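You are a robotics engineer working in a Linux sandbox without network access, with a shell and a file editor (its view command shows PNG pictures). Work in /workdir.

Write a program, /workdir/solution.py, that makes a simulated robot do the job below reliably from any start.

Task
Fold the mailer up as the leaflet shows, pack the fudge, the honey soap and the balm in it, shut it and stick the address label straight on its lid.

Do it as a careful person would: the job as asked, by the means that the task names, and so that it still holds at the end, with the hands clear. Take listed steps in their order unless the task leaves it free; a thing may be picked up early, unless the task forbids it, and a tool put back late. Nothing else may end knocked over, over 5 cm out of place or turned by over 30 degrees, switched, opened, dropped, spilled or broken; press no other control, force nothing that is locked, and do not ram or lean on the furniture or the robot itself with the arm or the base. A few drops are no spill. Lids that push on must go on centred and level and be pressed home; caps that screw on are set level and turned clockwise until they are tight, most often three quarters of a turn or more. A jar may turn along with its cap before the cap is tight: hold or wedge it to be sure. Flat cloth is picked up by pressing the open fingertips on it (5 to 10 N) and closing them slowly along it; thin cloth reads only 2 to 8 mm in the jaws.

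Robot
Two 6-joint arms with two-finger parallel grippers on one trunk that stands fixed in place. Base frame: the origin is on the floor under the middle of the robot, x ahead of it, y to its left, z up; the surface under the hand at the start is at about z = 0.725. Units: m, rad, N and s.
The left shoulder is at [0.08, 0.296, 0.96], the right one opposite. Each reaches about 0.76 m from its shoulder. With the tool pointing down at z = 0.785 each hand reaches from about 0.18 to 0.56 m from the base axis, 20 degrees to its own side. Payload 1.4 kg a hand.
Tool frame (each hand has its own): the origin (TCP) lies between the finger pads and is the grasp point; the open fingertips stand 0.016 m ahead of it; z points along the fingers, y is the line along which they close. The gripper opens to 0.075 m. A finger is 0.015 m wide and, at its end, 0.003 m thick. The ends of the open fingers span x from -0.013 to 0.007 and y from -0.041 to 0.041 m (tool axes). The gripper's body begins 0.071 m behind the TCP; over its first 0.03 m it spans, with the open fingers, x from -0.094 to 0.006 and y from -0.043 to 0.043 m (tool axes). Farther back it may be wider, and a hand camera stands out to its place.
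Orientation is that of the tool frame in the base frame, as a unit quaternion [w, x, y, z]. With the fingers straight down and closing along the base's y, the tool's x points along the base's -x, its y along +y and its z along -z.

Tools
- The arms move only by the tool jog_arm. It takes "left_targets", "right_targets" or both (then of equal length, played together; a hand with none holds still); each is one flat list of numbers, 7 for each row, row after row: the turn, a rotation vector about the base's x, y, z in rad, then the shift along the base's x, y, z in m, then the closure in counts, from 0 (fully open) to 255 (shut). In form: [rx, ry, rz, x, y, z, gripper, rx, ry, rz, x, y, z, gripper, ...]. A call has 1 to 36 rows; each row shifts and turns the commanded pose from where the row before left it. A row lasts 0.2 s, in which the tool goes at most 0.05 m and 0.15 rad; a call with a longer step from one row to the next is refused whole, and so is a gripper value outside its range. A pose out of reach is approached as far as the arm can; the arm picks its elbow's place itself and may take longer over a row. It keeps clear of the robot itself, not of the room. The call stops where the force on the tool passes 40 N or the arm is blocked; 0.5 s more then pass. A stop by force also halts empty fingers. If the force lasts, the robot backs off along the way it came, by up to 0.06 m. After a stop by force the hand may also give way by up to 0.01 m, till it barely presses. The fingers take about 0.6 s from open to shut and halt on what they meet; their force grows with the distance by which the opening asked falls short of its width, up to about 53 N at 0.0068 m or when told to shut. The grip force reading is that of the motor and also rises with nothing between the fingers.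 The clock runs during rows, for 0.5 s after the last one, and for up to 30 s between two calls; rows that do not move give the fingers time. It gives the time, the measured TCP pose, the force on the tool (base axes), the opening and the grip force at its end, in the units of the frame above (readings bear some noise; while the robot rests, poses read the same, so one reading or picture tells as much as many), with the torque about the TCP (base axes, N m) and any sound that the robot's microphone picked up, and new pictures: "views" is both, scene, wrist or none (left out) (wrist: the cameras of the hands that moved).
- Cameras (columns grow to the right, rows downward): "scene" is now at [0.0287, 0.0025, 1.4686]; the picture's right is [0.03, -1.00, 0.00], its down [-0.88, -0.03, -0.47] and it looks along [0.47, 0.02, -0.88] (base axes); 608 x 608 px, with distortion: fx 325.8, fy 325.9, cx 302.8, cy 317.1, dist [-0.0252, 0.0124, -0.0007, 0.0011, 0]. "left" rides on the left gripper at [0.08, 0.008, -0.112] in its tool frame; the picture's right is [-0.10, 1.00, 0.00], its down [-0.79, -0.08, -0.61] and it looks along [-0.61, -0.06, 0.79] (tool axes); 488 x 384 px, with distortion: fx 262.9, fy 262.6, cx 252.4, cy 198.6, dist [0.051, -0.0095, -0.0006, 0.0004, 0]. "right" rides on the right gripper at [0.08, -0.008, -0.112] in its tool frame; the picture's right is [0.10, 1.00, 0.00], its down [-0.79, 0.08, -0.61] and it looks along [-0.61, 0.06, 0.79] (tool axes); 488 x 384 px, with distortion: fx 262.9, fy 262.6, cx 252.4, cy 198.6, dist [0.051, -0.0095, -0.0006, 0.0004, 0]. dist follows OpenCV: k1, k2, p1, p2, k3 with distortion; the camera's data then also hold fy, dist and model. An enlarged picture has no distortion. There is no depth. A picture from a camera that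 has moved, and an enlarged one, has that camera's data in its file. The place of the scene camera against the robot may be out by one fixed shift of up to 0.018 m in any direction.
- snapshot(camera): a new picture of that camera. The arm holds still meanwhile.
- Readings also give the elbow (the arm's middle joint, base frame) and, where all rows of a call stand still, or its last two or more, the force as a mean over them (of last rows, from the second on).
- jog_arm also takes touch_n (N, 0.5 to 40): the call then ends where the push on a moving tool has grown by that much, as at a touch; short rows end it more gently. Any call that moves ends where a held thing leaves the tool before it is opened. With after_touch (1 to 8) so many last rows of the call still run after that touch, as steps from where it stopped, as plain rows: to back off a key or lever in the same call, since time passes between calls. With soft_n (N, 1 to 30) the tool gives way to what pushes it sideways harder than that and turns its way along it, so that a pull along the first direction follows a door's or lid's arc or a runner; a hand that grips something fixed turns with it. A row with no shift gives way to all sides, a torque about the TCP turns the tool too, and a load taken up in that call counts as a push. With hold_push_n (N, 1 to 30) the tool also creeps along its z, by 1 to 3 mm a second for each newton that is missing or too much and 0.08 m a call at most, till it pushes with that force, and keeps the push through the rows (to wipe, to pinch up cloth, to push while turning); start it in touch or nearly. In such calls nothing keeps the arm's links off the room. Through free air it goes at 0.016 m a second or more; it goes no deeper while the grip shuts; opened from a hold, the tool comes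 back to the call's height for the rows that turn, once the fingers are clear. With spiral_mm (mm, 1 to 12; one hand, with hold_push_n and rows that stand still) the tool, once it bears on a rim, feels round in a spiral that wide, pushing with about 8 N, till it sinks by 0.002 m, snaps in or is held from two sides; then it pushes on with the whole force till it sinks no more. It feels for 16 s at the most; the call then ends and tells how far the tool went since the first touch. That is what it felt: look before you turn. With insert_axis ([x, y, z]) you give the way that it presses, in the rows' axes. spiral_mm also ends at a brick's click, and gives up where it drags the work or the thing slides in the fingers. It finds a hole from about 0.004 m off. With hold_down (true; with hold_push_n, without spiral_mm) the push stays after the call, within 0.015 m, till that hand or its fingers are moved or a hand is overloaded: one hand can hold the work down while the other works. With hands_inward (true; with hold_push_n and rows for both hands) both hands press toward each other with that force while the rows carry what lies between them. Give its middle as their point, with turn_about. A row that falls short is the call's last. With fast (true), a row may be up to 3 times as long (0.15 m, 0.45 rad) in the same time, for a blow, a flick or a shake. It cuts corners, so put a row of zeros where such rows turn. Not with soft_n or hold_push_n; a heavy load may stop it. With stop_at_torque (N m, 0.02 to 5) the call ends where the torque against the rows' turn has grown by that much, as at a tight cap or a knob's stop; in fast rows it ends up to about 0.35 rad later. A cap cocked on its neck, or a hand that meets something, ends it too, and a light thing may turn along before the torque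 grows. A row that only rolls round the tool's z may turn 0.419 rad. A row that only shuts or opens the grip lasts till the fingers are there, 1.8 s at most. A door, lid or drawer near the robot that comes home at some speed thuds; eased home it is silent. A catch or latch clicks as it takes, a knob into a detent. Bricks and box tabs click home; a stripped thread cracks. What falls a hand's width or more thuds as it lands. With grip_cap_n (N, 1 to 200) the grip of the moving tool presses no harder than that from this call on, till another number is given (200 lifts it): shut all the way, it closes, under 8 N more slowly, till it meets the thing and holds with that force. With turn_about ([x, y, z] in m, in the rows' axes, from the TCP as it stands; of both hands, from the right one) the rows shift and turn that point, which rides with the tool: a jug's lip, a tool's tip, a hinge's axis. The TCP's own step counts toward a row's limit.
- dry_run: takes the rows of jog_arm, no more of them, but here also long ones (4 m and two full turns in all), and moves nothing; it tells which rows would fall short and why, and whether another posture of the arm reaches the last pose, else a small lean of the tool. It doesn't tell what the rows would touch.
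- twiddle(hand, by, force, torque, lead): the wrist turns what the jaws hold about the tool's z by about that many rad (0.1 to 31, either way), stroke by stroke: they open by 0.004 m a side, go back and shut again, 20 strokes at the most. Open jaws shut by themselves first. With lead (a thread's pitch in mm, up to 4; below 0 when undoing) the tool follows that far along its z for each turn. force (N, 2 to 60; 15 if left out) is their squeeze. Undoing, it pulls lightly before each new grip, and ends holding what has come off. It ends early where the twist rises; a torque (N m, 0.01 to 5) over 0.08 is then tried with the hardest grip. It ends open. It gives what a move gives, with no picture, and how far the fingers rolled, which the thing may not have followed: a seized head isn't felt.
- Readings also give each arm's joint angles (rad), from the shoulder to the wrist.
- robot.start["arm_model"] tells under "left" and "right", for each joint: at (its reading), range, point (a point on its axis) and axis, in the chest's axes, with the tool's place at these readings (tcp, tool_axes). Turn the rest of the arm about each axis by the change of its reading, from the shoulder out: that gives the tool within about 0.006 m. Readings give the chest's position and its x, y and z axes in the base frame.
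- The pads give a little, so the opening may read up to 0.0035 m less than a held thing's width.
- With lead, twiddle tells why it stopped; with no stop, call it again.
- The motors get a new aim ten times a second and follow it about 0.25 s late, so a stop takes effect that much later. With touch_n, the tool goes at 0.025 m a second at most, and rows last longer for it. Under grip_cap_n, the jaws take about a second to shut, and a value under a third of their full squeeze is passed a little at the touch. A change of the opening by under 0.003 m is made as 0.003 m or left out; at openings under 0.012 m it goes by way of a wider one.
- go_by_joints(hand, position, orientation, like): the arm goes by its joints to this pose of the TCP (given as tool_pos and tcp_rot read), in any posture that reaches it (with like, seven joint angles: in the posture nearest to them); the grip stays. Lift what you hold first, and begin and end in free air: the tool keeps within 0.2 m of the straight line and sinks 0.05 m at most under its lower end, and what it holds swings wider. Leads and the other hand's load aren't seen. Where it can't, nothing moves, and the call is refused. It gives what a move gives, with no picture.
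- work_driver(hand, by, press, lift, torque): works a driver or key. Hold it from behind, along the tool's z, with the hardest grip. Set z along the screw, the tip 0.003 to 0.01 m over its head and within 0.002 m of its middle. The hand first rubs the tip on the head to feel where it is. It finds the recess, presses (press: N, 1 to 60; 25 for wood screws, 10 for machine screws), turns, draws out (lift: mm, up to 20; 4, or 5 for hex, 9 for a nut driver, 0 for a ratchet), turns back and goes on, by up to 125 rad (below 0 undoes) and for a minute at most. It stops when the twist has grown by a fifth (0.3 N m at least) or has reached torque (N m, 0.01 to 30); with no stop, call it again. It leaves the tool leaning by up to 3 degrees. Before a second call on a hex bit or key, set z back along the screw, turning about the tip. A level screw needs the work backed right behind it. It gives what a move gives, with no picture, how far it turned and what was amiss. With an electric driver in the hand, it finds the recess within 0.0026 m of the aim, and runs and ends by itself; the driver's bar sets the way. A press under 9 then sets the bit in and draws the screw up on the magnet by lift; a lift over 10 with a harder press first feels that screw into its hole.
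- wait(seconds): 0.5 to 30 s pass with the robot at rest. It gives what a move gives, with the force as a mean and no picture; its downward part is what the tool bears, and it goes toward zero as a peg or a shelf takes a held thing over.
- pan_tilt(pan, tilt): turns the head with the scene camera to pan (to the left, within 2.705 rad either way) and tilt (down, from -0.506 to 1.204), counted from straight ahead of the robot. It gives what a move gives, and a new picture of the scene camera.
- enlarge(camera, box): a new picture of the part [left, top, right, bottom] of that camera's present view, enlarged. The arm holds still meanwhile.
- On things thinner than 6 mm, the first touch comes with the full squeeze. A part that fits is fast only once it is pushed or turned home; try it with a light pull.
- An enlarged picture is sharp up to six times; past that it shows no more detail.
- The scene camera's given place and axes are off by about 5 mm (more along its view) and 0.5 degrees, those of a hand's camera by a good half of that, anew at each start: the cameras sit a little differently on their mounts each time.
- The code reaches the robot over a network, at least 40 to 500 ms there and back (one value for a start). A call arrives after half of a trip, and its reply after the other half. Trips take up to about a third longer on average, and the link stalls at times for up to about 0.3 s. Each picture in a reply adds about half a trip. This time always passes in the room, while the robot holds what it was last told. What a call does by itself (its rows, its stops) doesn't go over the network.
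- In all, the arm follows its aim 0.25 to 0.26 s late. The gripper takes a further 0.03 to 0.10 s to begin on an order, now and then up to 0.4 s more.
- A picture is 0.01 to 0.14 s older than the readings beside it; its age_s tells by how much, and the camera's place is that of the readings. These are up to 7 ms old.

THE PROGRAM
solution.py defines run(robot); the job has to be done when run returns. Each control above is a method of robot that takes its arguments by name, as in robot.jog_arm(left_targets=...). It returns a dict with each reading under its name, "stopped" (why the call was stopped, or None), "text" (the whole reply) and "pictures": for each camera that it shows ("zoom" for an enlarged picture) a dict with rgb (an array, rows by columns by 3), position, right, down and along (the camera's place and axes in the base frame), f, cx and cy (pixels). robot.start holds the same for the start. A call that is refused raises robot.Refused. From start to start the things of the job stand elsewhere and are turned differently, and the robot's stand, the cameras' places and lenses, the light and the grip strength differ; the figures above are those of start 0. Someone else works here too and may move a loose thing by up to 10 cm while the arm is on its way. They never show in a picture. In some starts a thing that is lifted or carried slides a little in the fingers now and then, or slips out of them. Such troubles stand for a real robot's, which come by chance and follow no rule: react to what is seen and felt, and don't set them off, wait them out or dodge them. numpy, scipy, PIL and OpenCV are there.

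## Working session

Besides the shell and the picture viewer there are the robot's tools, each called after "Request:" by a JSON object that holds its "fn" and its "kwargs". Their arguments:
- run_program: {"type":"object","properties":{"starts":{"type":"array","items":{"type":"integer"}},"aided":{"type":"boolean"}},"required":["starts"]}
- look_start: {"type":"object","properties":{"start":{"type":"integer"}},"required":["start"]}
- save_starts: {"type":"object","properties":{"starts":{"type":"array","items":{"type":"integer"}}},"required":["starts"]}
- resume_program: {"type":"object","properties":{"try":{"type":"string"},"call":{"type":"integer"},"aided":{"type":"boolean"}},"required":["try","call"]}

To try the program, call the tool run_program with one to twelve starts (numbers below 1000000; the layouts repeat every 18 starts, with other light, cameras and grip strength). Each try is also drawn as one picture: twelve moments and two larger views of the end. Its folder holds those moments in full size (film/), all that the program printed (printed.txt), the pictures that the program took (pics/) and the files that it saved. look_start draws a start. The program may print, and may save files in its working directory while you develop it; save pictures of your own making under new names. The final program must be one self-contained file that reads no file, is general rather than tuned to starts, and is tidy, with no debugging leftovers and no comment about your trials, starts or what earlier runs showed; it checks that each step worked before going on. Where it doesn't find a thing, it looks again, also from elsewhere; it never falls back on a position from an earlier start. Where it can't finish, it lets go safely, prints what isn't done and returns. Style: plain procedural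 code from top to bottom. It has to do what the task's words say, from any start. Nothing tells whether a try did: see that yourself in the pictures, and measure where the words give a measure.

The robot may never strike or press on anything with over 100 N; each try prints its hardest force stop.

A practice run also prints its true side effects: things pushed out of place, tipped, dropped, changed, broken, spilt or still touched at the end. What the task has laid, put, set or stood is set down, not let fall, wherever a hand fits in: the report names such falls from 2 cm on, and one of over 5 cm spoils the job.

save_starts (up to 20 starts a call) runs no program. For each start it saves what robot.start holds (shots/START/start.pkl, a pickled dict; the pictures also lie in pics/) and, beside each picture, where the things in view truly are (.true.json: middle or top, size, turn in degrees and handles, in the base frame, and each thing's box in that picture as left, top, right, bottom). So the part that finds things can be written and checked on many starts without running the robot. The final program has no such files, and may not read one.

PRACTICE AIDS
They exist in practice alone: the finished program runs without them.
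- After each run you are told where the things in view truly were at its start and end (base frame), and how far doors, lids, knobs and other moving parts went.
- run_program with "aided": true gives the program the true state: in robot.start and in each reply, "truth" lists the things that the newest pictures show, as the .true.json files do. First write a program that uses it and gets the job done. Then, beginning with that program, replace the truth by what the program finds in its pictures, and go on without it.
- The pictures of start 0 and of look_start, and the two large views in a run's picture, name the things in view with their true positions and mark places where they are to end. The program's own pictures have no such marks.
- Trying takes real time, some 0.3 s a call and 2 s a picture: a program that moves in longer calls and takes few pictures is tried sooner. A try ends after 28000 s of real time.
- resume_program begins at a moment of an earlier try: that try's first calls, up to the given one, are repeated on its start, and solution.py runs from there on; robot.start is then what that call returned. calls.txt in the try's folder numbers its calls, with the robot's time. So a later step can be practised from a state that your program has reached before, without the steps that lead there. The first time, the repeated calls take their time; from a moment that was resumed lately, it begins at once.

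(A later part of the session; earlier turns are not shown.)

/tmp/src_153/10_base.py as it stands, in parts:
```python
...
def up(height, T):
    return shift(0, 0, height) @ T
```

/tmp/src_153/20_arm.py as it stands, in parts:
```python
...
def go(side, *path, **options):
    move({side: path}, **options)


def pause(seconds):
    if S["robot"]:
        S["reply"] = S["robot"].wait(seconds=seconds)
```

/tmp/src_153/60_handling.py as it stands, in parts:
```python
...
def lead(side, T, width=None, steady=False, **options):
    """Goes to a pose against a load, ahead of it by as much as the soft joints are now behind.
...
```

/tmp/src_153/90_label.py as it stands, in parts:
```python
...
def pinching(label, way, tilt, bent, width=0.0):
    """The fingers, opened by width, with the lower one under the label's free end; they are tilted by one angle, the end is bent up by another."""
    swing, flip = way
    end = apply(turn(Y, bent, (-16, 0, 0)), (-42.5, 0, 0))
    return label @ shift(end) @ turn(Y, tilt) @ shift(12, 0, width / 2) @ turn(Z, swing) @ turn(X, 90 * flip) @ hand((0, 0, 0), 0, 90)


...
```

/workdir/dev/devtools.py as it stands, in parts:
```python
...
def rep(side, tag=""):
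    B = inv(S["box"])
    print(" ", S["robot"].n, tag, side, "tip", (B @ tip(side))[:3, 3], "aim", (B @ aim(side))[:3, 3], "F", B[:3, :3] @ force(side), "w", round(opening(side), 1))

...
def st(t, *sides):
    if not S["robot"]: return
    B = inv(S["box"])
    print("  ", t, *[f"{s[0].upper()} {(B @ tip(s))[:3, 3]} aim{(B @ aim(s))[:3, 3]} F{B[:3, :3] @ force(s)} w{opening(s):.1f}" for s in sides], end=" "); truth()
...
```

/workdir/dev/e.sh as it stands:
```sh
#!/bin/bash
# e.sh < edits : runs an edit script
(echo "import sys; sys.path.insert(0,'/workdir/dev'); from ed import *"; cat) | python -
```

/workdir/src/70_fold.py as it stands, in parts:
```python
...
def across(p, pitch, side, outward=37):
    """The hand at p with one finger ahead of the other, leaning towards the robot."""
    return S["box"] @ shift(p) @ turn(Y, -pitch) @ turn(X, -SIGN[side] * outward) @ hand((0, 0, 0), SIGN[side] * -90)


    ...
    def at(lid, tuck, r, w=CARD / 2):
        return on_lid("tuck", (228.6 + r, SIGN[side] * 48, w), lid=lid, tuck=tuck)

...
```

```bash
cd /workdir && for r in $(ls runs | tail -1); do echo $r; head -50 runs/$r/log.txt | cut -c1-220; done; grep -h "  bear" runs/153_*/log.txt | sort -k2,2n -k3,3n | awk '{a[$2]=a[$2]" "$3} END{for(k in a)print k":"a[k]}'
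```

```text
155_start77
   look 0.0 False
   wall L [-33.   90.9  39.8] aim[-45.5  96.7  31.9] F[ 1.4 -0.5 10.9] w9.2 T 578  box[443, 9, 727],-89,0 B=89 F=89 Lbe=90 Lfe=90 Li=90 Lw=36 Lo=90 Lt=91 L=-1 Ri=86
  SEEN  [455.3  11. ] 1.5 lw=39 l=-1
   -15 R [ 70.2 -28.6 137.1] aim[ 72.3 -29.4 135.6] F[-5.5 -1.8  0.4] w0.0 T 581  box[444, 9, 727],-89,0 F=89 Lbe=90 Lfe=90 Li=90 Lo=90 Lt=91 L=-12 Rw=-1 Rt=93 T=-1
   -30 R [ 85.8 -29.  126.3] aim[ 90.2 -30.8 126.3] F[-5.2 -2.2  1.2] w0.0 T 582  box[444, 9, 726],-88,0 B=87 F=89 Lbe=90 Lfe=90 Li=90 Lo=90 Lt=91 L=-22 Rw=-1 T=-1
   -42 R [ 99.4 -30.3 119.7] aim[105.  -32.  119.8] F[-5.9 -0.7  1.2] w0.0 T 583  box[444, 9, 726],-88,0 B=86 F=89 Lbe=90 Lfe=90 Li=90 Lo=90 Lt=91 L=-31 Rw=-1 T=-1
   -50 R [107.9 -29.1 114.2] aim[113.5 -31.7 113.2] F[-3.3 -0.1  3.4] w0.0 T 584  box[444, 9, 726],-88,0 B=86 F=89 Lbe=90 Lfe=90 Li=90 Lo=90 Lt=91 L=-39 Rw=-1 T=-1
   -50 R [109.1 -29.8 113.3] aim[113.5 -32.6 112.1] F[-0.8  1.7  3.1] w0.0 T 585  box[444, 9, 726],-88,0 B=86 F=89 Lbe=90 Lfe=90 Li=90 Lo=90 Lt=91 L=-40 Rw=-1 T=-1
   detour right (0, 0, 60) (0, 1) 22 21
   look 0.0 False
  SEEN  [456.1  11. ] 1.8 lw=39 l=-18
T 589  box[444, 9, 727],-88,0 B=89 F=89 Lbe=90 Lfe=90 Li=90 Lw=36 Lo=90 Lt=91 L=-18 Ri=86
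   look 0.0 False
cpu 1.9 MARK topack call 595 t 1131.3
   found fudge [446.1 414.7] 0 0.97
   hover fudge 0.74 [4.9 4.4 0.8] 0 pitch 30 comfort 15
   detour left (-70, 70, 60) (0, 1) 14 13
   in hand fudge 0.61 [-1.1 -0.1  2.1]
     tip [  2.4 -43.3 106.3]   G held fudge [  0.6 -41.  110.5] 0 t11 honey soap [-143.7  383.2    9.5] 88 t0 balm [135.1 402.5   9.5] 78 t0
   down L [  6.1 -44.5  16.3] aim[  8.2 -45.9  16.3] F[-1.1  1.   0.9] w47.9 T 609  box[443, 9, 726],-88,0 B=89 F=89 Lfe=90 Li=90 L=-18 Rbe=90 Ri=86 Rw=-1 Ro=90 Rt=93
   detour left (0, 0, 60) (0, 1) 26 22
   look 0.0 False
   inside fudge 0.65 [  2.  -45.4] 0
   G fudge fudge [  3.4 -45.1  12.5] 0 t0 honey soap [-143.7  383.2    9.5] 88 t0 balm [135.1 402.5   9.5] 78 t0
cpu 2.5 MARK fudge call 614 t 1165.3
   found soap [298.4 388. ] 90 0.89
   hover soap 0.74 [1.9 0.9 3.3] 0 pitch 30 comfort 15
   detour left (-70, 0, 60) (0, 1) 25 22
   in hand soap 0.6 [2.6 0.1 0.7]
     tip [  3.5  16.6 103.5]   G held fudge [  3.4 -45.1  12.5] 0 t0 honey soap [  4.6  16.9 106.5] 0 t0 balm [135.1 402.5   9.5] 78 t0
   down L [ 4.1 15.5 10.4] aim[ 4.7 14.6 11.1] F[-2.6  3.   1.3] w44.9 T 628  box[443, 9, 726],-88,0 B=89 F=89 Lbe=90 Lfe=90 Li=90 Lo=90 Lt=90 Rbe=90 Ri=86 Ro=90
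   detour left (0, 0, 60) (0, 1) 26 22
   look 0.0 False
   inside soap 0.63 [4.5 1.4] 4
   G soap fudge [  3.4 -46.1  12.5] 0 t0 honey soap [ 7.1  1.8 12.5] 3 t0 balm [135.1 402.5   9.5] 78 t0
cpu 2.4 MARK soap call 638 t 1207.0
   found balm [576. 418.] 0 0.77
   hover balm 0.78 [1.5 4.1 4.4] 0 pitch 12 comfort 15
   detour left (-70, 70, 60) (0, 1) 26 22
   down L [ 7.9 47.6 11.1] aim[ 6.3 46.  11.6] F[-1.5  2.1 -0.4] w47.9 T 651  box[444, 9, 726],-88,0 B=89 F=89 Lbe=90 Lfe=90 Li=90 Lw=36 Lo=90 Lt=90 L=-18 Ri=86
   detour left (0, 0, 60) (0, 1) 26 22
   look 0.0 False
   inside balm 0.66 [ 6.4 44.1] 0
   G balm fudge [  2.3 -49.1  12.5] 0 t0 honey soap [ 6.9 -2.2 12.5] 0 t0 balm [ 6.6 44.8 12.5] -9 t0
cpu 2.5 MARK balm call 656 t 1240.9
   look 0.0 False
   wall L [-34.5  90.8  40.3] aim[-45.2  96.1  32.3] F[-1.2  0.9 13.6] w9.2 T 662  box[444, 7, 726],-88,0 B=89 F=89 Lbe=90 Lfe=90 Li=91 Lw=36 Lo=90 Lt=89 L=-17 Ri=86
  SEEN  [455.7   8.6] 2.5 lw=39 l=-18
   around R [ 97.4 -48.9 200.1] aim[ 99.2 -48.  199. ] F[-1.8 -0.4  0.2] w59.8 T 664  box[444, 7, 726],-88,0 F=89 Lbe=90 Lfe=90 Li=91 Lw=36 Lo=90 Lt=89 L=-17 Rw=-1 T=-1
   pinched R [ 94.1 -48.5 200.6] aim[ 99.2 -48.  199. ] F[-6.8 -1.6  0.2] w2.0 T 665  box[445, 7, 726],-87,0 F=89 Lbe=90 Lfe=90 Li=91 Lw=36 Lo=90 Lt=89 L=-20 Rw=-1 T=35
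22: 0.0 11.5 12.8 14.3 14.7 14.9 14.9 15.2 15.3 15.9 16.0 16.4 19.7 23.8 24.2 24.4 25.9 26.1 26.2 26.4 26.5 26.9 27.3
25: 15.3 16.8 17.4 17.6 17.6 19.9 20.3 20.5 21.6 22.1 23.4
```

```bash
cd /workdir && for r in $(ls runs | tail -1); do echo $r; sed -n '48,80p' runs/$r/log.txt | cut -c1-220; done; sed -n '/MARK balm/,/MARK tuck/p' runs/153_start76/log.txt | cut -c1-200; grep -A22 "^def stands_out" src/45_track.py; for s in 73 74 75 76 78 79 80 81 82 84; do sed -n '/MARK balm/,/MARK tuck/p' runs/153_start$s/log.txt | grep -E "^   127|SEEN" | tail -2| cut -c1-200 | tr '\n' ' ' | sed 's/Lbe.*L=/ L=/'; echo; done; grep -B3 -A3 "bear 22 0.0" runs/153_*/log.txt | cut -c1-200
```

```text
155_start77
  SEEN  [455.7   8.6] 2.5 lw=39 l=-18
   around R [ 97.4 -48.9 200.1] aim[ 99.2 -48.  199. ] F[-1.8 -0.4  0.2] w59.8 T 664  box[444, 7, 726],-88,0 F=89 Lbe=90 Lfe=90 Li=91 Lw=36 Lo=90 Lt=89 L=-17 Rw=-1 T=-1
   pinched R [ 94.1 -48.5 200.6] aim[ 99.2 -48.  199. ] F[-6.8 -1.6  0.2] w2.0 T 665  box[445, 7, 726],-87,0 F=89 Lbe=90 Lfe=90 Li=91 Lw=36 Lo=90 Lt=89 L=-20 Rw=-1 T=35
   45 R [ 96.8 -47.5 196.6] aim[ 98.  -47.5 194.5] F[ 4.4 -2.1  4.2] w2.0 T 666  box[445, 7, 727],-87,0 F=89 Lbe=90 Lfe=90 Li=91 Lw=36 Lo=90 Lt=89 L=-24 Rw=-1 T=45
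   65 R [ 86.2 -46.1 191.8] aim[ 83.4 -48.2 188.5] F[ 4.  -1.4  2.1] w2.0 T 667  box[445, 7, 727],-87,0 F=89 Lbe=90 Lfe=90 Li=91 Lw=36 Lo=90 Lt=89 L=-24 Rw=-1 T=65
   88 R [ 78.3 -47.5 180.7] aim[ 75.7 -50.  174.5] F[-0.6 -3.9  4.4] w2.0 T 668  box[445, 7, 727],-87,0 F=89 Lbe=90 Lfe=90 Li=91 Lw=36 Lo=90 Lt=89 L=-25 Rw=-1 T=86
   open R [ 70.3 -46.6 187.6] aim[ 66.2 -48.  182.3] F[3.6 0.6 0.3] w40.1 T 669  box[445, 7, 726],-87,0 F=89 Lbe=90 Lfe=90 Li=91 Lw=36 Lo=90 Lt=89 L=-18 Rw=-1 T=52
   84 R [ 60.6 -47.4 176.7] aim[ 54.5 -49.5 166.6] F[1.7 0.3 2.6] w40.1 T 670  box[445, 7, 726],-87,0 F=89 Lbe=90 Lfe=90 Li=91 Lw=36 Lo=90 Lt=89 L=-19 Rw=-1 T=68
   98 R [ 57.  -46.5 166.7] aim[ 49.  -50.3 152.1] F[ 0.6 -0.3  4.6] w40.1 T 671  box[445, 7, 726],-87,0 F=89 Lbe=90 Lfe=90 Li=91 Lw=36 Lo=90 Lt=89 L=-10 Rw=-1 T=60
   108 R [ 55.8 -48.  157.3] aim[ 46.5 -51.9 140.1] F[0.4 0.3 4.1] w40.5 T 672  box[445, 7, 726],-87,0 F=89 Lbe=90 Lfe=90 Li=91 Lw=36 Lo=90 Lt=89 L=-5 Rw=-1 T=55
   117 R [ 57.3 -48.2 147.6] aim[ 47.4 -52.  129.9] F[ 0.1 -1.   4.7] w40.5 T 673  box[445, 7, 726],-87,0 F=89 Lbe=90 Lfe=90 Li=91 Lw=36 Lo=90 Lt=89 L=-1 Rw=-1 T=48
   127 R [ 59.7 -48.7 136.6] aim[ 49.8 -51.9 121.1] F[-0.7 -1.2  5.4] w40.5 T 674  box[445, 7, 726],-87,0 F=89 Lbe=90 Lfe=90 Li=91 Lo=90 Lt=89 L=4 Rw=-1 Rt=93 T=43
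   look 0.0121 False
  SEEN  [456.9   8.5] 2.6 lw=39 l=-25 t=78
T 678  box[445, 7, 726],-87,0 B=91 F=89 Lbe=90 Lfe=90 Li=91 Lw=36 Lo=90 Lt=89 L=-5 Ri=87
   stands out tuck 23129 0.19
   look 0.036 False
cpu 1.9 MARK tuck call 684 t 1297.3
cpu 2.2 MARK balm call 496 t 990.0
   look 0.0213 False
   wall L [-33.9  90.4  40.2] aim[-45.7  94.9  33.9] F[-3.1  1.6 10.5] w9.1 T 501  box[422, 25, 726],-87,0 B=89 F=89 Lbe=90 Lfe=90 Li=90 Lw=31 Lo=90 Lt=91 L=-26 Rfe=90
  SEEN  [418.5  31.4] 1.6 lw=34 l=-26
   around R [117.4 -48.  193. ] aim[118.1 -48.  191.5] F[-3.9 -1.8 -0.4] w60.2 T 503  box[422, 25, 726],-87,0 F=89 Lbe=90 Lfe=90 Li=90 Lw=31 Lo=90 Lt=91 L=-26 T=-1
   pinched R [116.  -46.8 192.6] aim[118.1 -48.  191.5] F[-3.9 -1.9  1.7] w3.4 T 504  box[424, 24, 726],-87,0 F=89 Lbe=90 Lfe=90 Li=90 Lw=31 Lo=90 Lt=91 L=-32 T=44
   45 R [ 98.2 -46.5 198.9] aim[ 95.  -49.2 194.7] F[5.  2.  2.8] w3.0 T 505  box[424, 24, 726],-87,0 F=89 Lbe=90 Lfe=90 Li=90 Lw=31 Lo=90 Lt=91 L=-26 T=45
   65 R [ 85.  -46.6 191.8] aim[ 79.5 -51.  185. ] F[4.6 2.4 2.1] w3.0 T 506  box[424, 24, 726],-87,0 F=89 Lbe=90 Lfe=90 Li=90 Lw=31 Lo=90 Lt=91 L=-25 T=64
   88 R [ 78.1 -47.6 180.7] aim[ 73.3 -52.1 170.7] F[1.7 0.8 4.4] w2.9 T 507  box[424, 24, 726],-87,0 F=89 Lbe=90 Lfe=90 Li=90 Lw=31 Lo=90 Lt=91 L=-26 T=87
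   open R [ 71.3 -46.8 187.9] aim[ 66.2 -48.  182.3] F[3.1 1.5 1.1] w39.7 T 508  box[424, 24, 726],-87,0 F=89 Lbe=90 Lfe=90 Li=90 Lw=31 Lo=90 Lt=91 L=-21 T=54
   84 R [ 58.9 -47.8 177. ] aim[ 53.4 -49.4 166.3] F[-0.3 -0.8 -1.7] w39.7 T 509  box[424, 24, 726],-87,0 F=90 Lbe=90 Lfe=90 Li=90 Lw=31 Lo=90 Lt=91 L=-20 T=68
   98 R [ 60.  -47.1 170.9] aim[ 49.6 -49.7 151.5] F[ 1.1 -1.1  5.2] w39.8 T 510  box[424, 24, 726],-87,0 F=90 Lbe=90 Lfe=90 Li=90 Lw=31 Lo=90 Lt=91 L=-21 T=74
   108 R [ 60.7 -46.3 163.5] aim[ 43.8 -51.  135.4] F[ 1.7 -1.6  5.4] w39.8 T 511  box[424, 24, 726],-87,0 F=90 Lbe=90 Lfe=90 Li=90 Lo=90 Lt=91 L=-24 Rt=93 T=88
   117 R [ 57.5 -47.  147. ] aim[ 39.1 -53.3 119.6] F[-0.3 -1.3  5.2] w39.8 T 512  box[424, 24, 726],-87,0 F=90 Lbe=90 Lfe=90 Li=90 Lo=90 Lt=91 L=-24 Rt=93 T=120
   127 R [ 52.7 -48.6 128.6] aim[ 41.3 -54.3 111.4] F[-0.8 -0.1  4.3] w39.7 T 513  box[424, 24, 726],-87,0 F=90 Lbe=90 Lfe=90 Li=90 Lo=90 Lt=91 L=-32 Rt=93 T=141
   look 0.0208 False
  SEEN  [420.4  30.9] 2.2 lw=34 l=-28 t=78
T 517  box[424, 24, 726],-87,0 B=90 F=90 Lbe=90 Lfe=90 Li=90 Lw=31 Lo=90 Lt=91 L=-28 Rfe=90
   stands out tuck 13188 0.0
   look 0.0232 False
cpu 1.8 MARK tuck call 523 t 1053.1
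def stands_out(name, angle):
    """Whether card is seen where a panel at this angle would stand out from the mailer as it is thought to be."""
    if not S["robot"]:
        return False
    angles = {**S["angles"], name: angle}
    view = close_up(corners(name, S["box"], angles), 16)
    beyond = silhouette(view, S["box"], angles) > cv2.dilate(silhouette(view, S["box"], S["angles"]), np.ones((13, 13), np.uint8))
    print("   stands out", name, beyond.sum(), round((view["yellow"][beyond] > 0.2).mean(), 2))  #D
    return (view["yellow"][beyond] > 0.2).sum() > 0.75 * beyond.sum() + 100


def look_at_mailer(*others, **loose):
    """As locate_mailer, within a step that cannot go on if the mailer has got away."""
    if not S["robot"]:
        return mind(S["box"])
    before = S["box"]
    locate_mailer(*others, **loose)
    far, angle = gap(before, S["box"])
    expect(far < 40 and angle < 20, "the mailer is not where it was")
   127 R [ 48.5 -49.3 123.2] aim[ 37.5 -57.  106.5] F[-0.1  0.7  3.9] w40.4 T 560  box[410, 97, 726],-87,0 F=90  L=-32 Rw=-1 Rt=93 T=146   SEEN  [412.6  88. ] 4.1 lw=37 l=-28 t=78 
   127 R [ 51.4 -48.6 127.4] aim[ 40.  -51.7 112. ] F[-2.4 -0.8  3.2] w39.9 T 540  box[422, 56, 726],-81,0 F=90  L=-31 Rw=-1 Rt=93 T=144   SEEN  [423.9  60.5] 10.5 lw=32 l=-27 t=78 
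   127 R [ 52.7 -49.  127.8] aim[ 40.8 -52.9 112.4] F[-2.1 -0.2  4.1] w40.2 T 640  box[423, 21, 726],-88,0 F=90  L=-33 Rw=-1 Rt=92 T=141   SEEN  [432.9  22.2] 3.0 lw=35 l=-28 t=78 
   127 R [ 52.7 -48.6 128.6] aim[ 41.3 -54.3 111.4] F[-0.8 -0.1  4.3] w39.7 T 513  box[424, 24, 726],-87,0 F=90  L=-32 Rt=93 T=141   SEEN  [420.4  30.9] 2.2 lw=34 l=-28 t=78 
   127 R [ 50.8 -52.1 126. ] aim[ 42.5 -56.7 112.4] F[-1.7 -0.8  3.3] w40.5 T 614  box[399, 6, 726],-97,0 F=90  L=-33 Rw=-1 Rt=93 T=143   SEEN  [408.3  17. ] -6.5 lw=37 l=-28 t=78 
   127 R [ 48.8 -51.2 123.6] aim[ 38.6 -55.8 108.3] F[-2.2 -0.2  4.7] w40.6 T 493  box[421, 22, 726],-84,0 F=90  L=-33 Rt=93 T=145   SEEN  [423.2  21.9] 4.5 lw=34 l=-28 t=78 
   127 R [ 48.3 -50.7 119.8] aim[ 36.6 -56.9 101.3] F[-0.7  0.5  5.3] w40.0 T 571  box[431, 92, 726],-84,0 F=90  L=-28 Rw=-1 Rt=93 T=152   SEEN  [441.3 104.7] 4.6 lw=34 l=-20 t=78 
   127 R [ 46.2 -54.6 118.5] aim[ 40.8 -57.2 110. ] F[-0.3 -0.1  1.8] w40.0 T 655  box[402, -1, 726],-91,0 F=90  L=-30 Ri=87 Rw=-1 Rt=93 T=91   SEEN  [409.1   2.7] 1.1 lw=33 l=-29 t=78 
   127 R [ 52.  -48.5 126.4] aim[ 41.1 -50.5 112.3] F[-2.5 -1.5  3.3] w40.3 T 523  box[414, 14, 726],-90,0 F=89  L=-33 Rw=-1 Rt=93 T=143   SEEN  [426.4  23.5] 0.0 lw=30 l=-28 t=78 
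   127 R [ 50.2 -49.9 124.5] aim[ 40.3 -54.6 110.1] F[-1.  -0.6  2.9] w39.9 T 487  box[418, 33, 726],-79,0 F=90  L=-32 Rt=93 T=145   SEEN  [421.9  26.6] 11.1 lw=35 l=-28 t=78 
runs/153_start81/log.txt-T 156  box[279, 108, 727],-87,0 Lw=43
runs/153_start81/log.txt-   around L [184.5 106.4  26.9] aim[184.  106.   25.5] F[-0.4  0.   1.6] w21.8 R [ -30.  -589.4  255.1] aim[ -29.8 -588.2  255. ] F[-0.4  0.6 -0.8] w0.0 T 158  box[279, 108, 7
runs/153_start81/log.txt-   [SHORT] 162 right row 2 (row 2: the arm would meet the robot's body; short by 0.006 m and 0.017 rad)
runs/153_start81/log.txt:   bear 22 0.0
runs/153_start81/log.txt-   pinched L [187.7 111.7  26.4] aim[186.8 111.7  25.5] F[-1.2  0.6  1.6] w2.1 T 165  box[280, 108, 726],-87,0 Lw=46
runs/153_start81/log.txt-   (15, 0, np.float64(45.16835303079387)) L [176.9 110.1  55.2] aim[172.1 105.9  57.1] F[ 5.2  2.  -1.3] w2.1 R [-32.5  -4.8   2.6] aim[-32.3  -3.1  -1.4] F[-8.1 -7.8 21.8] w0
runs/153_start81/log.txt-   (35, 0, 35) L [155.5 113.8  86.6] aim[145.2 106.1  92.6] F[ 6.3  1.4 -3.9] w2.1 R [-32.4  -4.5   2.7] aim[-32.3  -3.1  -1.4] F[-6.7 -7.6 22. ] w0.0 T 167  box[280, 108, 727
```

```bash
cd /workdir && sed -n '/^def silhouette/,/^def stands_out/p' src/45_track.py | cut -c1-170; cat src/80_shut.py | cut -c1-170; sed -n '/MARK balm/,/MARK shut/p' runs/153_start81/log.txt | grep -oE "^ *[^ ]+|T=[-0-9]+| L=[-0-9]+" | tr '\n' ' ' | cut -c1-1800
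```

```text
def silhouette(view, box, angles):
    mask = np.zeros(view["yellow"].shape, np.uint8)
    for name in PANELS:
        hull = cv2.convexHull(np.clip(project(view, corners(name, box, angles)), -4000, 4000).astype(np.float32))
        cv2.fillConvexPoly(mask, np.round(hull * 16).astype(np.int32), 1, shift=4)
    return mask


def placed_rims(box, angles):
    poses = {name: box @ panel_pose(name, angles) for name in PANELS}
    points = np.vstack([apply(poses[name], RIMS[name][0]) for name in PANELS])
    tangents = np.vstack([RIMS[name][1] @ poses[name][:3, :3].T for name in PANELS])
    middles = np.vstack([[apply(poses[name], RIMS[name][0].mean(0))] * len(RIMS[name][0]) for name in PANELS])
    return points, tangents, unit(points - middles)


def fit_mailer(view, box, angles, loose, reaches=(30, 20, 12, 8, 5, 3, 3)):
    """The pose, and the crease angles named in loose (with their spreads), that match the card's silhouette."""
    names = list(loose)
    spread = np.r_[20, 20, 8, [loose[name] for name in names]]

    def state(x):
        return box @ shift(x[0], x[1], 0) @ turn(Z, x[2]), {**angles, **{n: angles.get(n, 0.0) + d for n, d in zip(names, x[3:])}}

    x = np.zeros(len(spread))
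    for reach in reaches:
        points, tangents, outward = placed_rims(*state(x))
        spots, across, found = find_edges(view, points, outward, tangents, reach)
        model = project(view, points)
        rim = (sample(silhouette(view, *state(x)), model + 2.0 * across, 0) == 0) & (sample(unhidden(view), model, 0) == 1)
        found &= rim

        def miss(x):
            return ((project(view, placed_rims(*state(x))[0][found]) - spots[found]) * across[found]).sum(1)

        for _ in range(2):
            scale = max(0.7, (reach - 2) / 4)
            weight = 0.4 / scale / np.sqrt(1 + (miss(x) / scale) ** 2)
            x, _ = gauss_newton(lambda x: np.r_[weight * miss(x), x / spread], x, np.full(len(x), 0.01), 1)
    return state(x)


def mismatch(view, box, angles):
    """Card that is seen outside the model's silhouette and table that is seen inside it, as a share of the silhouette."""
    shape, rim = silhouette(view, box, angles), np.ones((7, 7), np.uint8)
    card = (view["yellow"] > 0.2) & (cv2.dilate(shape, rim) == 0) & on_table(view)
    return (card.sum() + (colour(view, "teal")[cv2.erode(shape, rim) == 1] > 0.5).sum()) / max(1, shape.sum())


def on_table(view):
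    """The pixels that show the table or what stands before it, but for the leaflet."""
    mask = np.zeros(view["yellow"].shape, np.uint8)
    table = np.c_[S["table"][:, 0], np.full(len(S["table"]), TABLE)]
    for points, value in ((table, 1), (S["things"].get("leaflet"), 0)):
        if points is not None:
            hull = cv2.convexHull(np.clip(project(view, points), -4000, 4000).astype(np.int32))
            cv2.fillConvexPoly(mask, hull, value)
            cv2.polylines(mask, [hull], True, 0, 25)
    return mask == 1


def search_mailer(view, shapes):
    """Where the mailer lies after it has been moved a long way, and which of these sets of angles it has."""
    xs, found = np.arange(-420, 421, 4.0), []
    card = ((view["yellow"] > 0.2) & on_table(view)) - (colour(view, "teal") > 0.5).astype(np.float32)
    frame = shift(S["box"][:3, 3])
    flat = np.pad(from_above(view, card, frame, xs, xs), 40)
    for angles, yaw in itertools.product(shapes, range(-45, 46, 5)):
        shape = from_above(view, silhouette(view, S["box"] @ turn(Z, yaw), angles).astype(np.float32), frame, xs, xs)
        score = cv2.matchTemplate(flat, shape, cv2.TM_CCORR)
        i, j = np.unravel_index(score.argmax(), score.shape)
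        found.append((score[i, j], shift(4.0 * (i - 40), 4.0 * (j - 40), 0) @ S["box"] @ turn(Z, yaw), angles))
    return max(found, key=lambda match: match[0])[1:]


def locate_mailer(*others, **loose):
    """Updates the mailer's pose and creases from the scene camera. Where they fit badly, the other sets of angles are tried too."""
    def fitted(box, angles):
        spreads = {name: 8.0 for name, angle in angles.items() if angle and name not in S["firm"]}
        box, angles = fit_mailer(view, box, angles, {**spreads, **loose})
        angles.update({name: min(angles[name], 93.0) for name in ("front", "back") if name in angles})
        return mismatch(view, box, angles), box, angles

    for search in (False, True):
        if search:
            others = (S["angles"], *others)
            S["box"], S["angles"] = search_mailer(snapshot("scene"), [{**S["angles"], **other} for other in others])
        view = close_up(np.vstack([corners(name, S["box"], S["angles"]) for name in PANELS]), 16)
        best = fitted(S["box"], S["angles"])
        for other in others:
            if best[0] > 0.004:
                found = fitted(best[1], {**best[2], **other})
                best = found if found[0] < best[0] - 0.002 else best
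        print("   look", round(best[0], 4), search)  #D
        if best[0] < 0.06:
            break
    _, S["box"], S["angles"] = best
    if best[0] > 0.01: overlay("look%d" % S["robot"].n, view)  #D
    expect(best[0] < 0.11, "the mailer cannot be made out")


def stands_out(name, angle):


# ---------------------------------------------------------------- shutting

def hold_by_rim(side):
    """Holds the mailer down by the top of a side wall, clear of the lid's way."""
    spot = from_side(side, (-10, SIGN[side] * 89, 68), -8, 52)
    travel({side: up(60, spot)}, 0.0)
    go(side, up(5, spot), settle=1)
    lead(side, up(5, spot), settle=1)
    bear_down(side, spot, 10)
    st("rim", side)  #D


def shut_lid(side):
    """One finger draws the lid forward; the other bends the tuck flap in, so that it goes down behind the front wall."""
    def outside(name, lid, tuck, r):
        return on_lid(name, (228.6 + r, SIGN[side] * 8, 0), back=90, lid=lid, tuck=tuck)

    def drawing(lid, lean, width=OPEN):
        along = vec(-np.sin(np.radians(lean)), 0, np.cos(np.radians(lean)))
        p = outside("lid", lid, 0, -19) if lid > lean else outside("lid", lid, 0, 2) - 21 * along
        return across(p, lean, side, 18) @ shift(0, -SIGN[side] * width / 2, 0), width

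    def squeezing(lid, tuck):
        du, _, dw = outside("lid", lid, tuck, -19) - outside("tuck", lid, tuck, 28)
        return drawing(lid, np.degrees(np.arctan2(dw, du)), float(np.hypot(du, dw)))

    def gently(T, width):
        lead(side, T, width, settle=1)
        st(width, side)  #D
        expect(not S["robot"] or force(side)[2] < 13, "the lid has jammed")

    start = S["angles"]["lid"]
    behind = drawing(start - 7, 15)[0]
    travel({side: behind @ shift(0, 0, -80)}, OPEN)
    go(side, behind, speed=100, settle=1)
    st("behind", side)  #D
    for state in ((0, 15), (15, 10), (28, 5), (40, 0), (48, -6), (50, -8, 52.0)):
        if state[0] > min(start, 45):
            gently(*drawing(*state))
    for state in ((50, 78), (51, 92)):
        gently(*squeezing(*state))
    ease_off(OTHER[side])
    for state in ((52, 106), (54, 120), (62, 120), (71, 114)):
        gently(*squeezing(*state))
    for state in ((73, 22, 35.0), (76, 14, 40.0), (83, 8, 42.0), (90, 5, 42.0)):
        gently(*drawing(*state))
    lead(side, *drawing(92, 5, 42.0), settle=1)
    pause(8)
    st("held", side)  #D
    ease_off(side)
    S["angles"].update(back=90.0, lid=90.0, tuck=90.0)
    park(*SIDES)
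    look_at_mailer({"lid": 60.0}, {"lid": 20.0}, {"lid": -15.0}, lid=10)
    show(); truth()  #D
    expect(S["angles"]["lid"] > 83, "the lid is not shut")
cpu    look    wall  L=-28   SEEN    around  L=-28 T=-1    pinched  L=-34 T=44    45  L=-25 T=44    65  L=-24 T=64    88  L=-26 T=86    open  L=-21 T=54    84  L=-21 T=67    98  L=-22 T=74    108  L=-23 T=87    117  L=-25 T=117    127  L=-30 T=91    look   SEEN T  L=-30    stands    look cpu   place    look   SEEN T    look    wall  L=-29   SEEN    behind    (15,    (40,    (65,    (90,    (112,  L=-10    (130,  L=-12 T=69    (145,  L=-12 T=68    (158,  L=-12 T=68    (162,  L=-12 T=68    look   SEEN T  L=-10    look cpu   place    look   SEEN T    look    wall  L=-10   SEEN    behind    (15,    (40,    (65,    (90,    (112,  L=-10    (130,  L=-12 T=68    (145,  L=-14 T=68    (158,  L=-14 T=68    (162,  L=-13 T=68    look   SEEN T  L=-11    look cpu    rim  L=-11 T=68    detour    behind  L=-11 T=68    75.0  L=-1 T=68    75.0  L=10 T=68    75.0  L=22 T=68    75.0  L=36 T=68    75.0  L=46 T=68    52.0  L=45 T=68    38.829128861267094  L=49 T=91    35.403927604905576  L=49 T=100    31.511904427362005  L=52 T=107    27.23709936710597  L=54 T=110    27.237099367106033  L=61 T=108    29.1096622479341  L=71 T=103    35.0  L=75 T=101    40.0  L=75 T=101    42.0  L=83 T=96    42.0  L=90 T=90    held  L=91 T=88    look   SEEN T cpu 
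```

```bash
cd /workdir && for s in 73 74 76 80 84; do sed -n '/MARK balm/,/MARK shut/p' runs/153_start$s/log.txt | grep -oE "T=[-0-9]+| L=[-0-9]+" | tr '\n' ' ' | cut -c100-420; echo; done
dev/e.sh <<'E'
rep('''    for lid, tuck in ((-26, 45), (-26, 65), (-28, 88)):
        lead(side, across(at(lid, tuck, 35), back + lid + tuck - 90, side))
        st(tuck, side)  #D
    go(side, (pushing(-27, 60, 35), 40.0), pushing(-27, 40, 35), pushing(-27, 40), pushing(-27, 66), speed=60)
''','''    for lid, tuck in ((-26, 45), (-26, 65), (-28, 88), (-38, 98), (-48, 108)):
        lead(side, pinching_at(lid, tuck))
        st(tuck, side)  #D
    pause(4)
    go(side, pinching_at(-28, 78), (pushing(-27, 60, 35), 40.0), pushing(-27, 45, 35), pushing(-27, 45), pushing(-27, 66), speed=60)
''')
rep('''    def pushing(lid, tuck, r=45):
        return across(at(lid, tuck, r, 0), 50, side)''','''    def pinching_at(lid, tuck):
        return across(at(lid, tuck, 35), back + lid + tuck - 90, side)

    def pushing(lid, tuck, r=45):
        return across(at(lid, tuck, r, 0), 50, side)''')
rep("for angle in (-15, -30, -42, -50, -50):","for angle in (-15, -30, -45, -58, -60):")
E
V='("tuck",2)' python dev/build.py r 153_start77 rside
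```

```text
=73  L=-21 T=78  L=-23 T=111  L=-32 T=146  L=-27  L=-27  L=-13  L=-15 T=85  L=-15 T=85  L=-13 T=85  L=-14 T=85  L=-14  L=-14  L=-14  L=-15 T=85  L=-14 T=85  L=-13 T=85  L=-13 T=85  L=-14  L=-14 T=85  L=-14 T=85  L=-2 T=85  L=11 T=85  L=22 T=85  L=36 T=85  L=46 T=85  L=48 T=85  L=49 T=93  L=47 T=111  L=50 T=123  L=50 T=1

=75  L=-23 T=88  L=-24 T=123  L=-31 T=144  L=-28  L=-27  L=-13  L=-15 T=86  L=-14 T=86  L=-14 T=86  L=-13 T=86  L=-13 T=86  L=-13 T=86  L=-13  L=-15 T=86  L=-13 T=86  L=-13 T=86  L=-13 T=86  L=-13 T=86  L=-13 T=86  L=-13 T=86  L=-2 T=86  L=10 T=86  L=22 T=86  L=36 T=86  L=46 T=86  L=47 T=86  L=49 T=96  L=47 T=114  L=49 

=74  L=-24 T=88  L=-24 T=120  L=-32 T=141  L=-28  L=-28  L=-12  L=-14 T=84  L=-12 T=84  L=-13 T=84  L=-13 T=84  L=-13 T=84  L=-13 T=84  L=-12  L=-14 T=84  L=-13 T=84  L=-13 T=84  L=-13 T=84  L=-13 T=84  L=-13 T=84  L=-13 T=84  L=-2 T=84  L=10 T=84  L=21 T=84  L=35 T=84  L=45 T=84  L=47 T=84  L=48 T=96  L=46 T=116  L=47 

=72  L=-20 T=76  L=-23 T=96  L=-28 T=152  L=-23  L=-22  L=-12  L=-16  L=-14 T=66  L=-14 T=66  L=-13 T=66  L=-14  L=-14  L=-13  L=-16 T=66  L=-13 T=66  L=-13 T=66  L=-13 T=66  L=-14  L=-13 T=66  L=-13 T=66  L=-4 T=66  L=9 T=66  L=23 T=66  L=31 T=66  L=44 T=66  L=45 T=69  L=45 T=116  L=46 T=123  L=47 T=131  L=47 T=142  L=

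=74  L=-24 T=87  L=-25 T=117  L=-32 T=145  L=-28  L=-28  L=-9  L=-13  L=-15 T=85  L=-13 T=85  L=-14 T=85  L=-13 T=85  L=-14 T=85  L=-13 T=85  L=-13  L=-15 T=85  L=-13 T=85  L=-14 T=85  L=-13 T=85  L=-14 T=85  L=-13 T=85  L=-13 T=85  L=-2 T=85  L=10 T=85  L=22 T=85  L=35 T=85  L=45 T=85  L=47 T=85  L=46 T=98  L=47 T=116 

resume 153_start77 call 571
```

Request:
{"fn": "resume_program", "kwargs": {"try": "153_start77", "call": 571, "aided": true}}

```text
start 77: the program ran to its end; ended at 1313 s after 117 calls; force stops 0; side effects: none; picture: runs/156_start77/film.png
truly, at the start (base frame, m): mailer middle [0.306, -0.028, 0.726], turned -120.0 degrees; fudge middle [0.445, 0.267, 0.734], turned 16.0 degrees; mailer inside top [0.309, -0.03, 0.728], turned -120.0 degrees; honey soap middle [0.288, 0.272, 0.734], turned 141.0 degrees; balm middle [0.5, 0.152, 0.734], turned 79.0 degrees; address label middle [0.359, -0.339, 0.8], turned -110.0 degrees; mailer right back ear middle [0.323, -0.171, 0.726], turned to 0.0 degrees (shut 90.0, open 0.0); mailer back wall middle [0.382, -0.072, 0.726], turned to -0.0 degrees (shut 90.0, open 0.0); mailer right lid wing middle [0.404, -0.207, 0.726], turned to 0.0 degrees (shut 90.0, open 0.0); mailer lid middle [0.457, -0.116, 0.726], turned to -0.0 degrees (shut 90.0, open 0.0); mailer right outer wall middle [0.243, -0.137, 0.726], turned to -0.0 degrees (shut 90.0, open 0.0); mailer right wall top middle [0.226, -0.167, 0.726], turned to 0.0 degrees (shut 90.0, open 0.0); mailer left inner wall middle [0.403, 0.14, 0.726], turned to 0.0 degrees (shut 90.0, open 0.0); mailer tuck flap middle [0.528, -0.157, 0.726], turned to -0.0 degrees (shut 90.0, open 0.0); mailer left wall top middle [0.386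, 0.11, 0.726], turned to 0.0 degrees (shut 90.0, open 0.0); mailer left front ear middle [0.288, 0.115, 0.726], turned to -0.0 degrees (shut 90.0, open 0.0)
truly, at the end (base frame, m): mailer middle [0.447, 0.007, 0.726], turned -88.0 degrees; fudge middle [0.451, -0.04, 0.737], turned 2.0 degrees; mailer inside top [0.451, 0.007, 0.728], turned -88.0 degrees; honey soap middle [0.448, 0.006, 0.737], turned -178.0 degrees; balm middle [0.451, 0.053, 0.737], turned -7.0 degrees; address label middle [0.359, -0.339, 0.8], turned -110.0 degrees; label feeder middle [0.397, -0.353, 0.762], turned -110.0 degrees
truly, parts that move: mailer right back ear turns from 90 (shut) to 0 (open) degrees: 0 at the start, 0 to 0 on the way, 0 at the end; mailer back wall turns from 90 (shut) to 0 (open) degrees: -0 at the start, -0 to 89.7 on the way, 89.7 at the end; mailer right lid wing turns from 90 (shut) to 0 (open) degrees: 0 at the start, -0.8 to 0 on the way, -0.7 at the end; mailer lid turns from 90 (shut) to 0 (open) degrees: -0 at the start, -53.1 to -0 on the way, -26.3 at the end; mailer right outer wall turns from 90 (shut) to 0 (open) degrees: -0 at the start, -0 to 89.6 on the way, 89.6 at the end; mailer right wall top turns from 90 (shut) to 0 (open) degrees: 0 at the start, 0 to 93.1 on the way, 92.7 at the end; mailer left inner wall turns from 90 (shut) to 0 (open) degrees: 0 at the start, 0 to 90.9 on the way, 90.9 at the end; mailer tuck flap turns from 90 (shut) to 0 (open) degrees: -0 at the start, -0.9 to 133.1 on the way, 78.6 at the end
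ALL DONE
```

```bash
cd /workdir && for r in $(ls runs | tail -1); do echo $r; (sed -n '1,/MARK topack/p' runs/$r/log.txt; sed -n '/MARK balm/,$p' runs/$r/log.txt) | sed 's/F=89.* L=/ L=/' | cut -c1-200; done
```

```text
156_start77
   look 0.0 False
   wall L [-33.1  90.9  40.3] aim[-46.2  96.2  32. ] F[-0.4  0.7 13.2] w9.2 T 578  box[444, 10, 727],-89,0 B=89  L=-1 Ri=86 Ro=90 Rt=93
  SEEN  [456.1  11.5] 1.6 lw=39 l=-1
   -15 R [ 68.4 -27.7 135.2] aim[ 71.8 -28.6 135. ] F[-4.5 -1.7 -0.4] w0.0 T 581  box[444, 10, 726],-89,0 B=89  L=-11 Rw=-1 Rt=93 T=-1
   -30 R [ 86.6 -29.7 127.8] aim[ 91.4 -31.  127.4] F[-5.9 -0.9  0.8] w0.0 T 582  box[444, 10, 726],-89,0 B=87  L=-23 Rw=-1 Rt=93 T=-1
   -45 R [105.  -29.9 118.1] aim[108.2 -31.4 116.9] F[-6.8 -2.   1.6] w0.0 T 583  box[444, 10, 726],-88,0 B=86  L=-36 Rw=-1 Rt=93 T=-1
   -58 R [115.3 -29.4 107.9] aim[117.4 -31.5 104.3] F[-7.1 -1.7  2.3] w0.0 T 584  box[445, 10, 726],-88,0 B=86  L=-49 Rw=-1 Rt=93 T=-1
   -60 R [117.4 -30.2 103. ] aim[117.8 -32.1  99.8] F[-6.5 -1.   2.4] w0.0 T 585  box[445, 10, 726],-88,0 B=86  L=-53 Rw=-1 Rt=93 T=-1
   detour right (0, 0, 60) (0, 1) 22 21
   look 0.0 False
  SEEN  [456.7  11.4] 1.7 lw=39 l=-31
T 589  box[445, 10, 726],-88,0 B=89  L=-30 Ri=86 Ro=90 Rt=93
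   look 0.0 False
cpu 1.9 MARK topack call 595 t 1131.0
cpu 2.7 MARK balm call 656 t 1241.0
   look 0.0 False
   wall L [-34.   90.8  40.3] aim[-45.9  95.7  31.3] F[-4.1  2.2 14.1] w9.2 T 663  box[445, 8, 726],-88,0 B=89  L=-30 Ri=86 Ro=90 Rt=93
  SEEN  [456.7   9.3] 2.2 lw=40 l=-30
   around R [128.3 -49.9 187.4] aim[128.3 -48.  186. ] F[-8.9 -3.2 -1.2] w59.8 T 665  box[445, 8, 726],-88,0 B=89 F=90 Li=91 Lw=36 Lo=90 Lt=90 L=-30 Rw=-1 T=-1
   pinched R [125.6 -49.2 186.7] aim[128.3 -48.  186. ] F[2.9 0.6 3. ] w4.8 T 666  box[446, 7, 726],-87,0 B=88 F=90 Li=91 Lw=36 Lo=90 Lt=90 L=-37 Rw=-1 T=46
   45 R [ 97.7 -47.9 196.9] aim[ 96.1 -46.8 195.6] F[ 4.5 -0.5  2.8] w2.0 T 667  box[446, 7, 727],-87,0 B=89 F=90 Li=91 Lw=36 Lo=90 Lt=90 L=-26 Rw=-1 Rt=93 T=46
   65 R [ 83.7 -48.5 191.5] aim[ 80.  -47.5 188.5] F[ 3.7 -0.3  2.3] w2.0 T 668  box[446, 7, 726],-87,0 B=89 F=90 Li=91 Lw=36 Lo=90 Lt=90 L=-24 Rw=-1 Rt=93 T=64
   88 R [ 77.9 -48.4 181.4] aim[ 74.5 -46.9 174.9] F[-0.2 -3.2  3.8] w2.0 T 669  box[446, 7, 727],-87,0 B=89 F=90 Li=91 Lw=36 Lo=90 Lt=90 L=-26 Rw=-1 Rt=93 T=86
   98 R [ 94.5 -47.2 171.1] aim[ 90.1 -46.5 161.4] F[-2.9 -4.   4.8] w2.0 T 670  box[446, 7, 727],-88,1 B=89 F=90 Li=91 Lw=36 Lo=90 Lt=90 L=-36 Rw=-1 Rt=93 T=97
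   108 R [108.4 -49.  157.3] aim[102.9 -47.2 145.2] F[-3.4 -2.2  4.1] w2.0 T 671  box[446, 7, 726],-88,0 B=89 F=90 Li=91 Lw=36 Lo=90 Lt=90 L=-46 Rw=-1 Rt=93 T=107
   open R [ 68.3 -48.5 184.7] aim[ 66.2 -48.  182.3] F[3.3 1.7 0.4] w40.5 T 673  box[446, 8, 726],-88,0 B=90 F=90 Li=91 Lw=36 Lo=90 Lt=90 L=-24 Rw=-1 Rt=93 T=66
   84 R [ 60.2 -47.4 176.2] aim[ 56.5 -47.6 169.5] F[ 1.8 -0.7  1.9] w40.5 T 674  box[446, 8, 726],-88,0 B=90 F=90 Li=91 Lw=36 Lo=90 Lt=90 L=-24 Rw=-1 Rt=93 T=75
   98 R [ 58.8 -47.6 168.4] aim[ 51.4 -48.2 155.4] F[ 0.3 -1.3  3.2] w40.5 T 675  box[446, 7, 726],-88,0 B=90 F=90 Li=91 Lw=36 Lo=90 Lt=90 L=-24 Rw=-1 Rt=93 T=86
   108 R [ 57.5 -47.2 158.6] aim[ 47.1 -48.7 141.6] F[ 0.6 -0.1  4.6] w40.5 T 676  box[446, 7, 726],-88,0 B=90 F=90 Li=91 Lw=36 Lo=90 Lt=90 L=-26 Rw=-1 Rt=93 T=102
   117 R [ 58.1 -48.2 149.5] aim[ 46.3 -49.7 130.3] F[-1.9 -1.6  5.1] w40.5 T 677  box[446, 7, 726],-88,0 B=90 F=90 Li=91 Lw=36 Lo=90 Lt=90 L=-27 Rw=-1 Rt=93 T=117
   127 R [ 59.9 -46.5 138.9] aim[ 47.8 -49.6 119.5] F[-2.2 -1.6  3.9] w40.5 T 678  box[446, 7, 726],-88,0 B=90 F=90 Li=91 Lo=90 Lt=90 L=-30 Ri=87 Rw=-1 Rt=93 T=132
   look 0.0 False
  SEEN  [458.4   9.2] 2.4 lw=40 l=-27 t=78
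T 682  box[447, 7, 726],-88,0 B=90 F=90 Li=91 Lw=36 Lo=90 Lt=90 L=-26 Ri=87 Ro=90 Rt=93
   stands out tuck 24737 0.17
   look 0.0 False
cpu 1.9 MARK tuck call 688 t 1312.0
```

```bash
cd /workdir && dev/e.sh <<'E'
rep('''FINGER = np.array([(1, 2, -5, 6), (-5, 3, -19, 11), (-3, 5, -38, 10), (-25, 5, -40, 13), (-4, 9, -60, 12), (-28, 9, -60, 14), (-52, 9, -64, 14)], float)''',
'''FINGER = np.array([(1, 2, -5, 6), (-5, 3, -19, 11), (-3, 5, -38, 10), (-25, 5, -40, 13), (-4, 9, -60, 12), (-28, 9, -60, 14),
                   (-52, 9, -64, 14)], float)''')
rep('''    go("right", up(-8, pinching(label, way, tilt, 0, width)), *[pinching(label, way, tilt, bent, width) for bent in np.linspace(0, tilt, 4)], speed=40)''',
'''    bending = [pinching(label, way, tilt, bent, width) for bent in np.linspace(0, tilt, 4)]
    go("right", up(-8, bending[0]), *bending, speed=40)''')
E
cp -r src /tmp/src_157; V='(None,2)' python dev/build.py a
```

```text
(no output)
```

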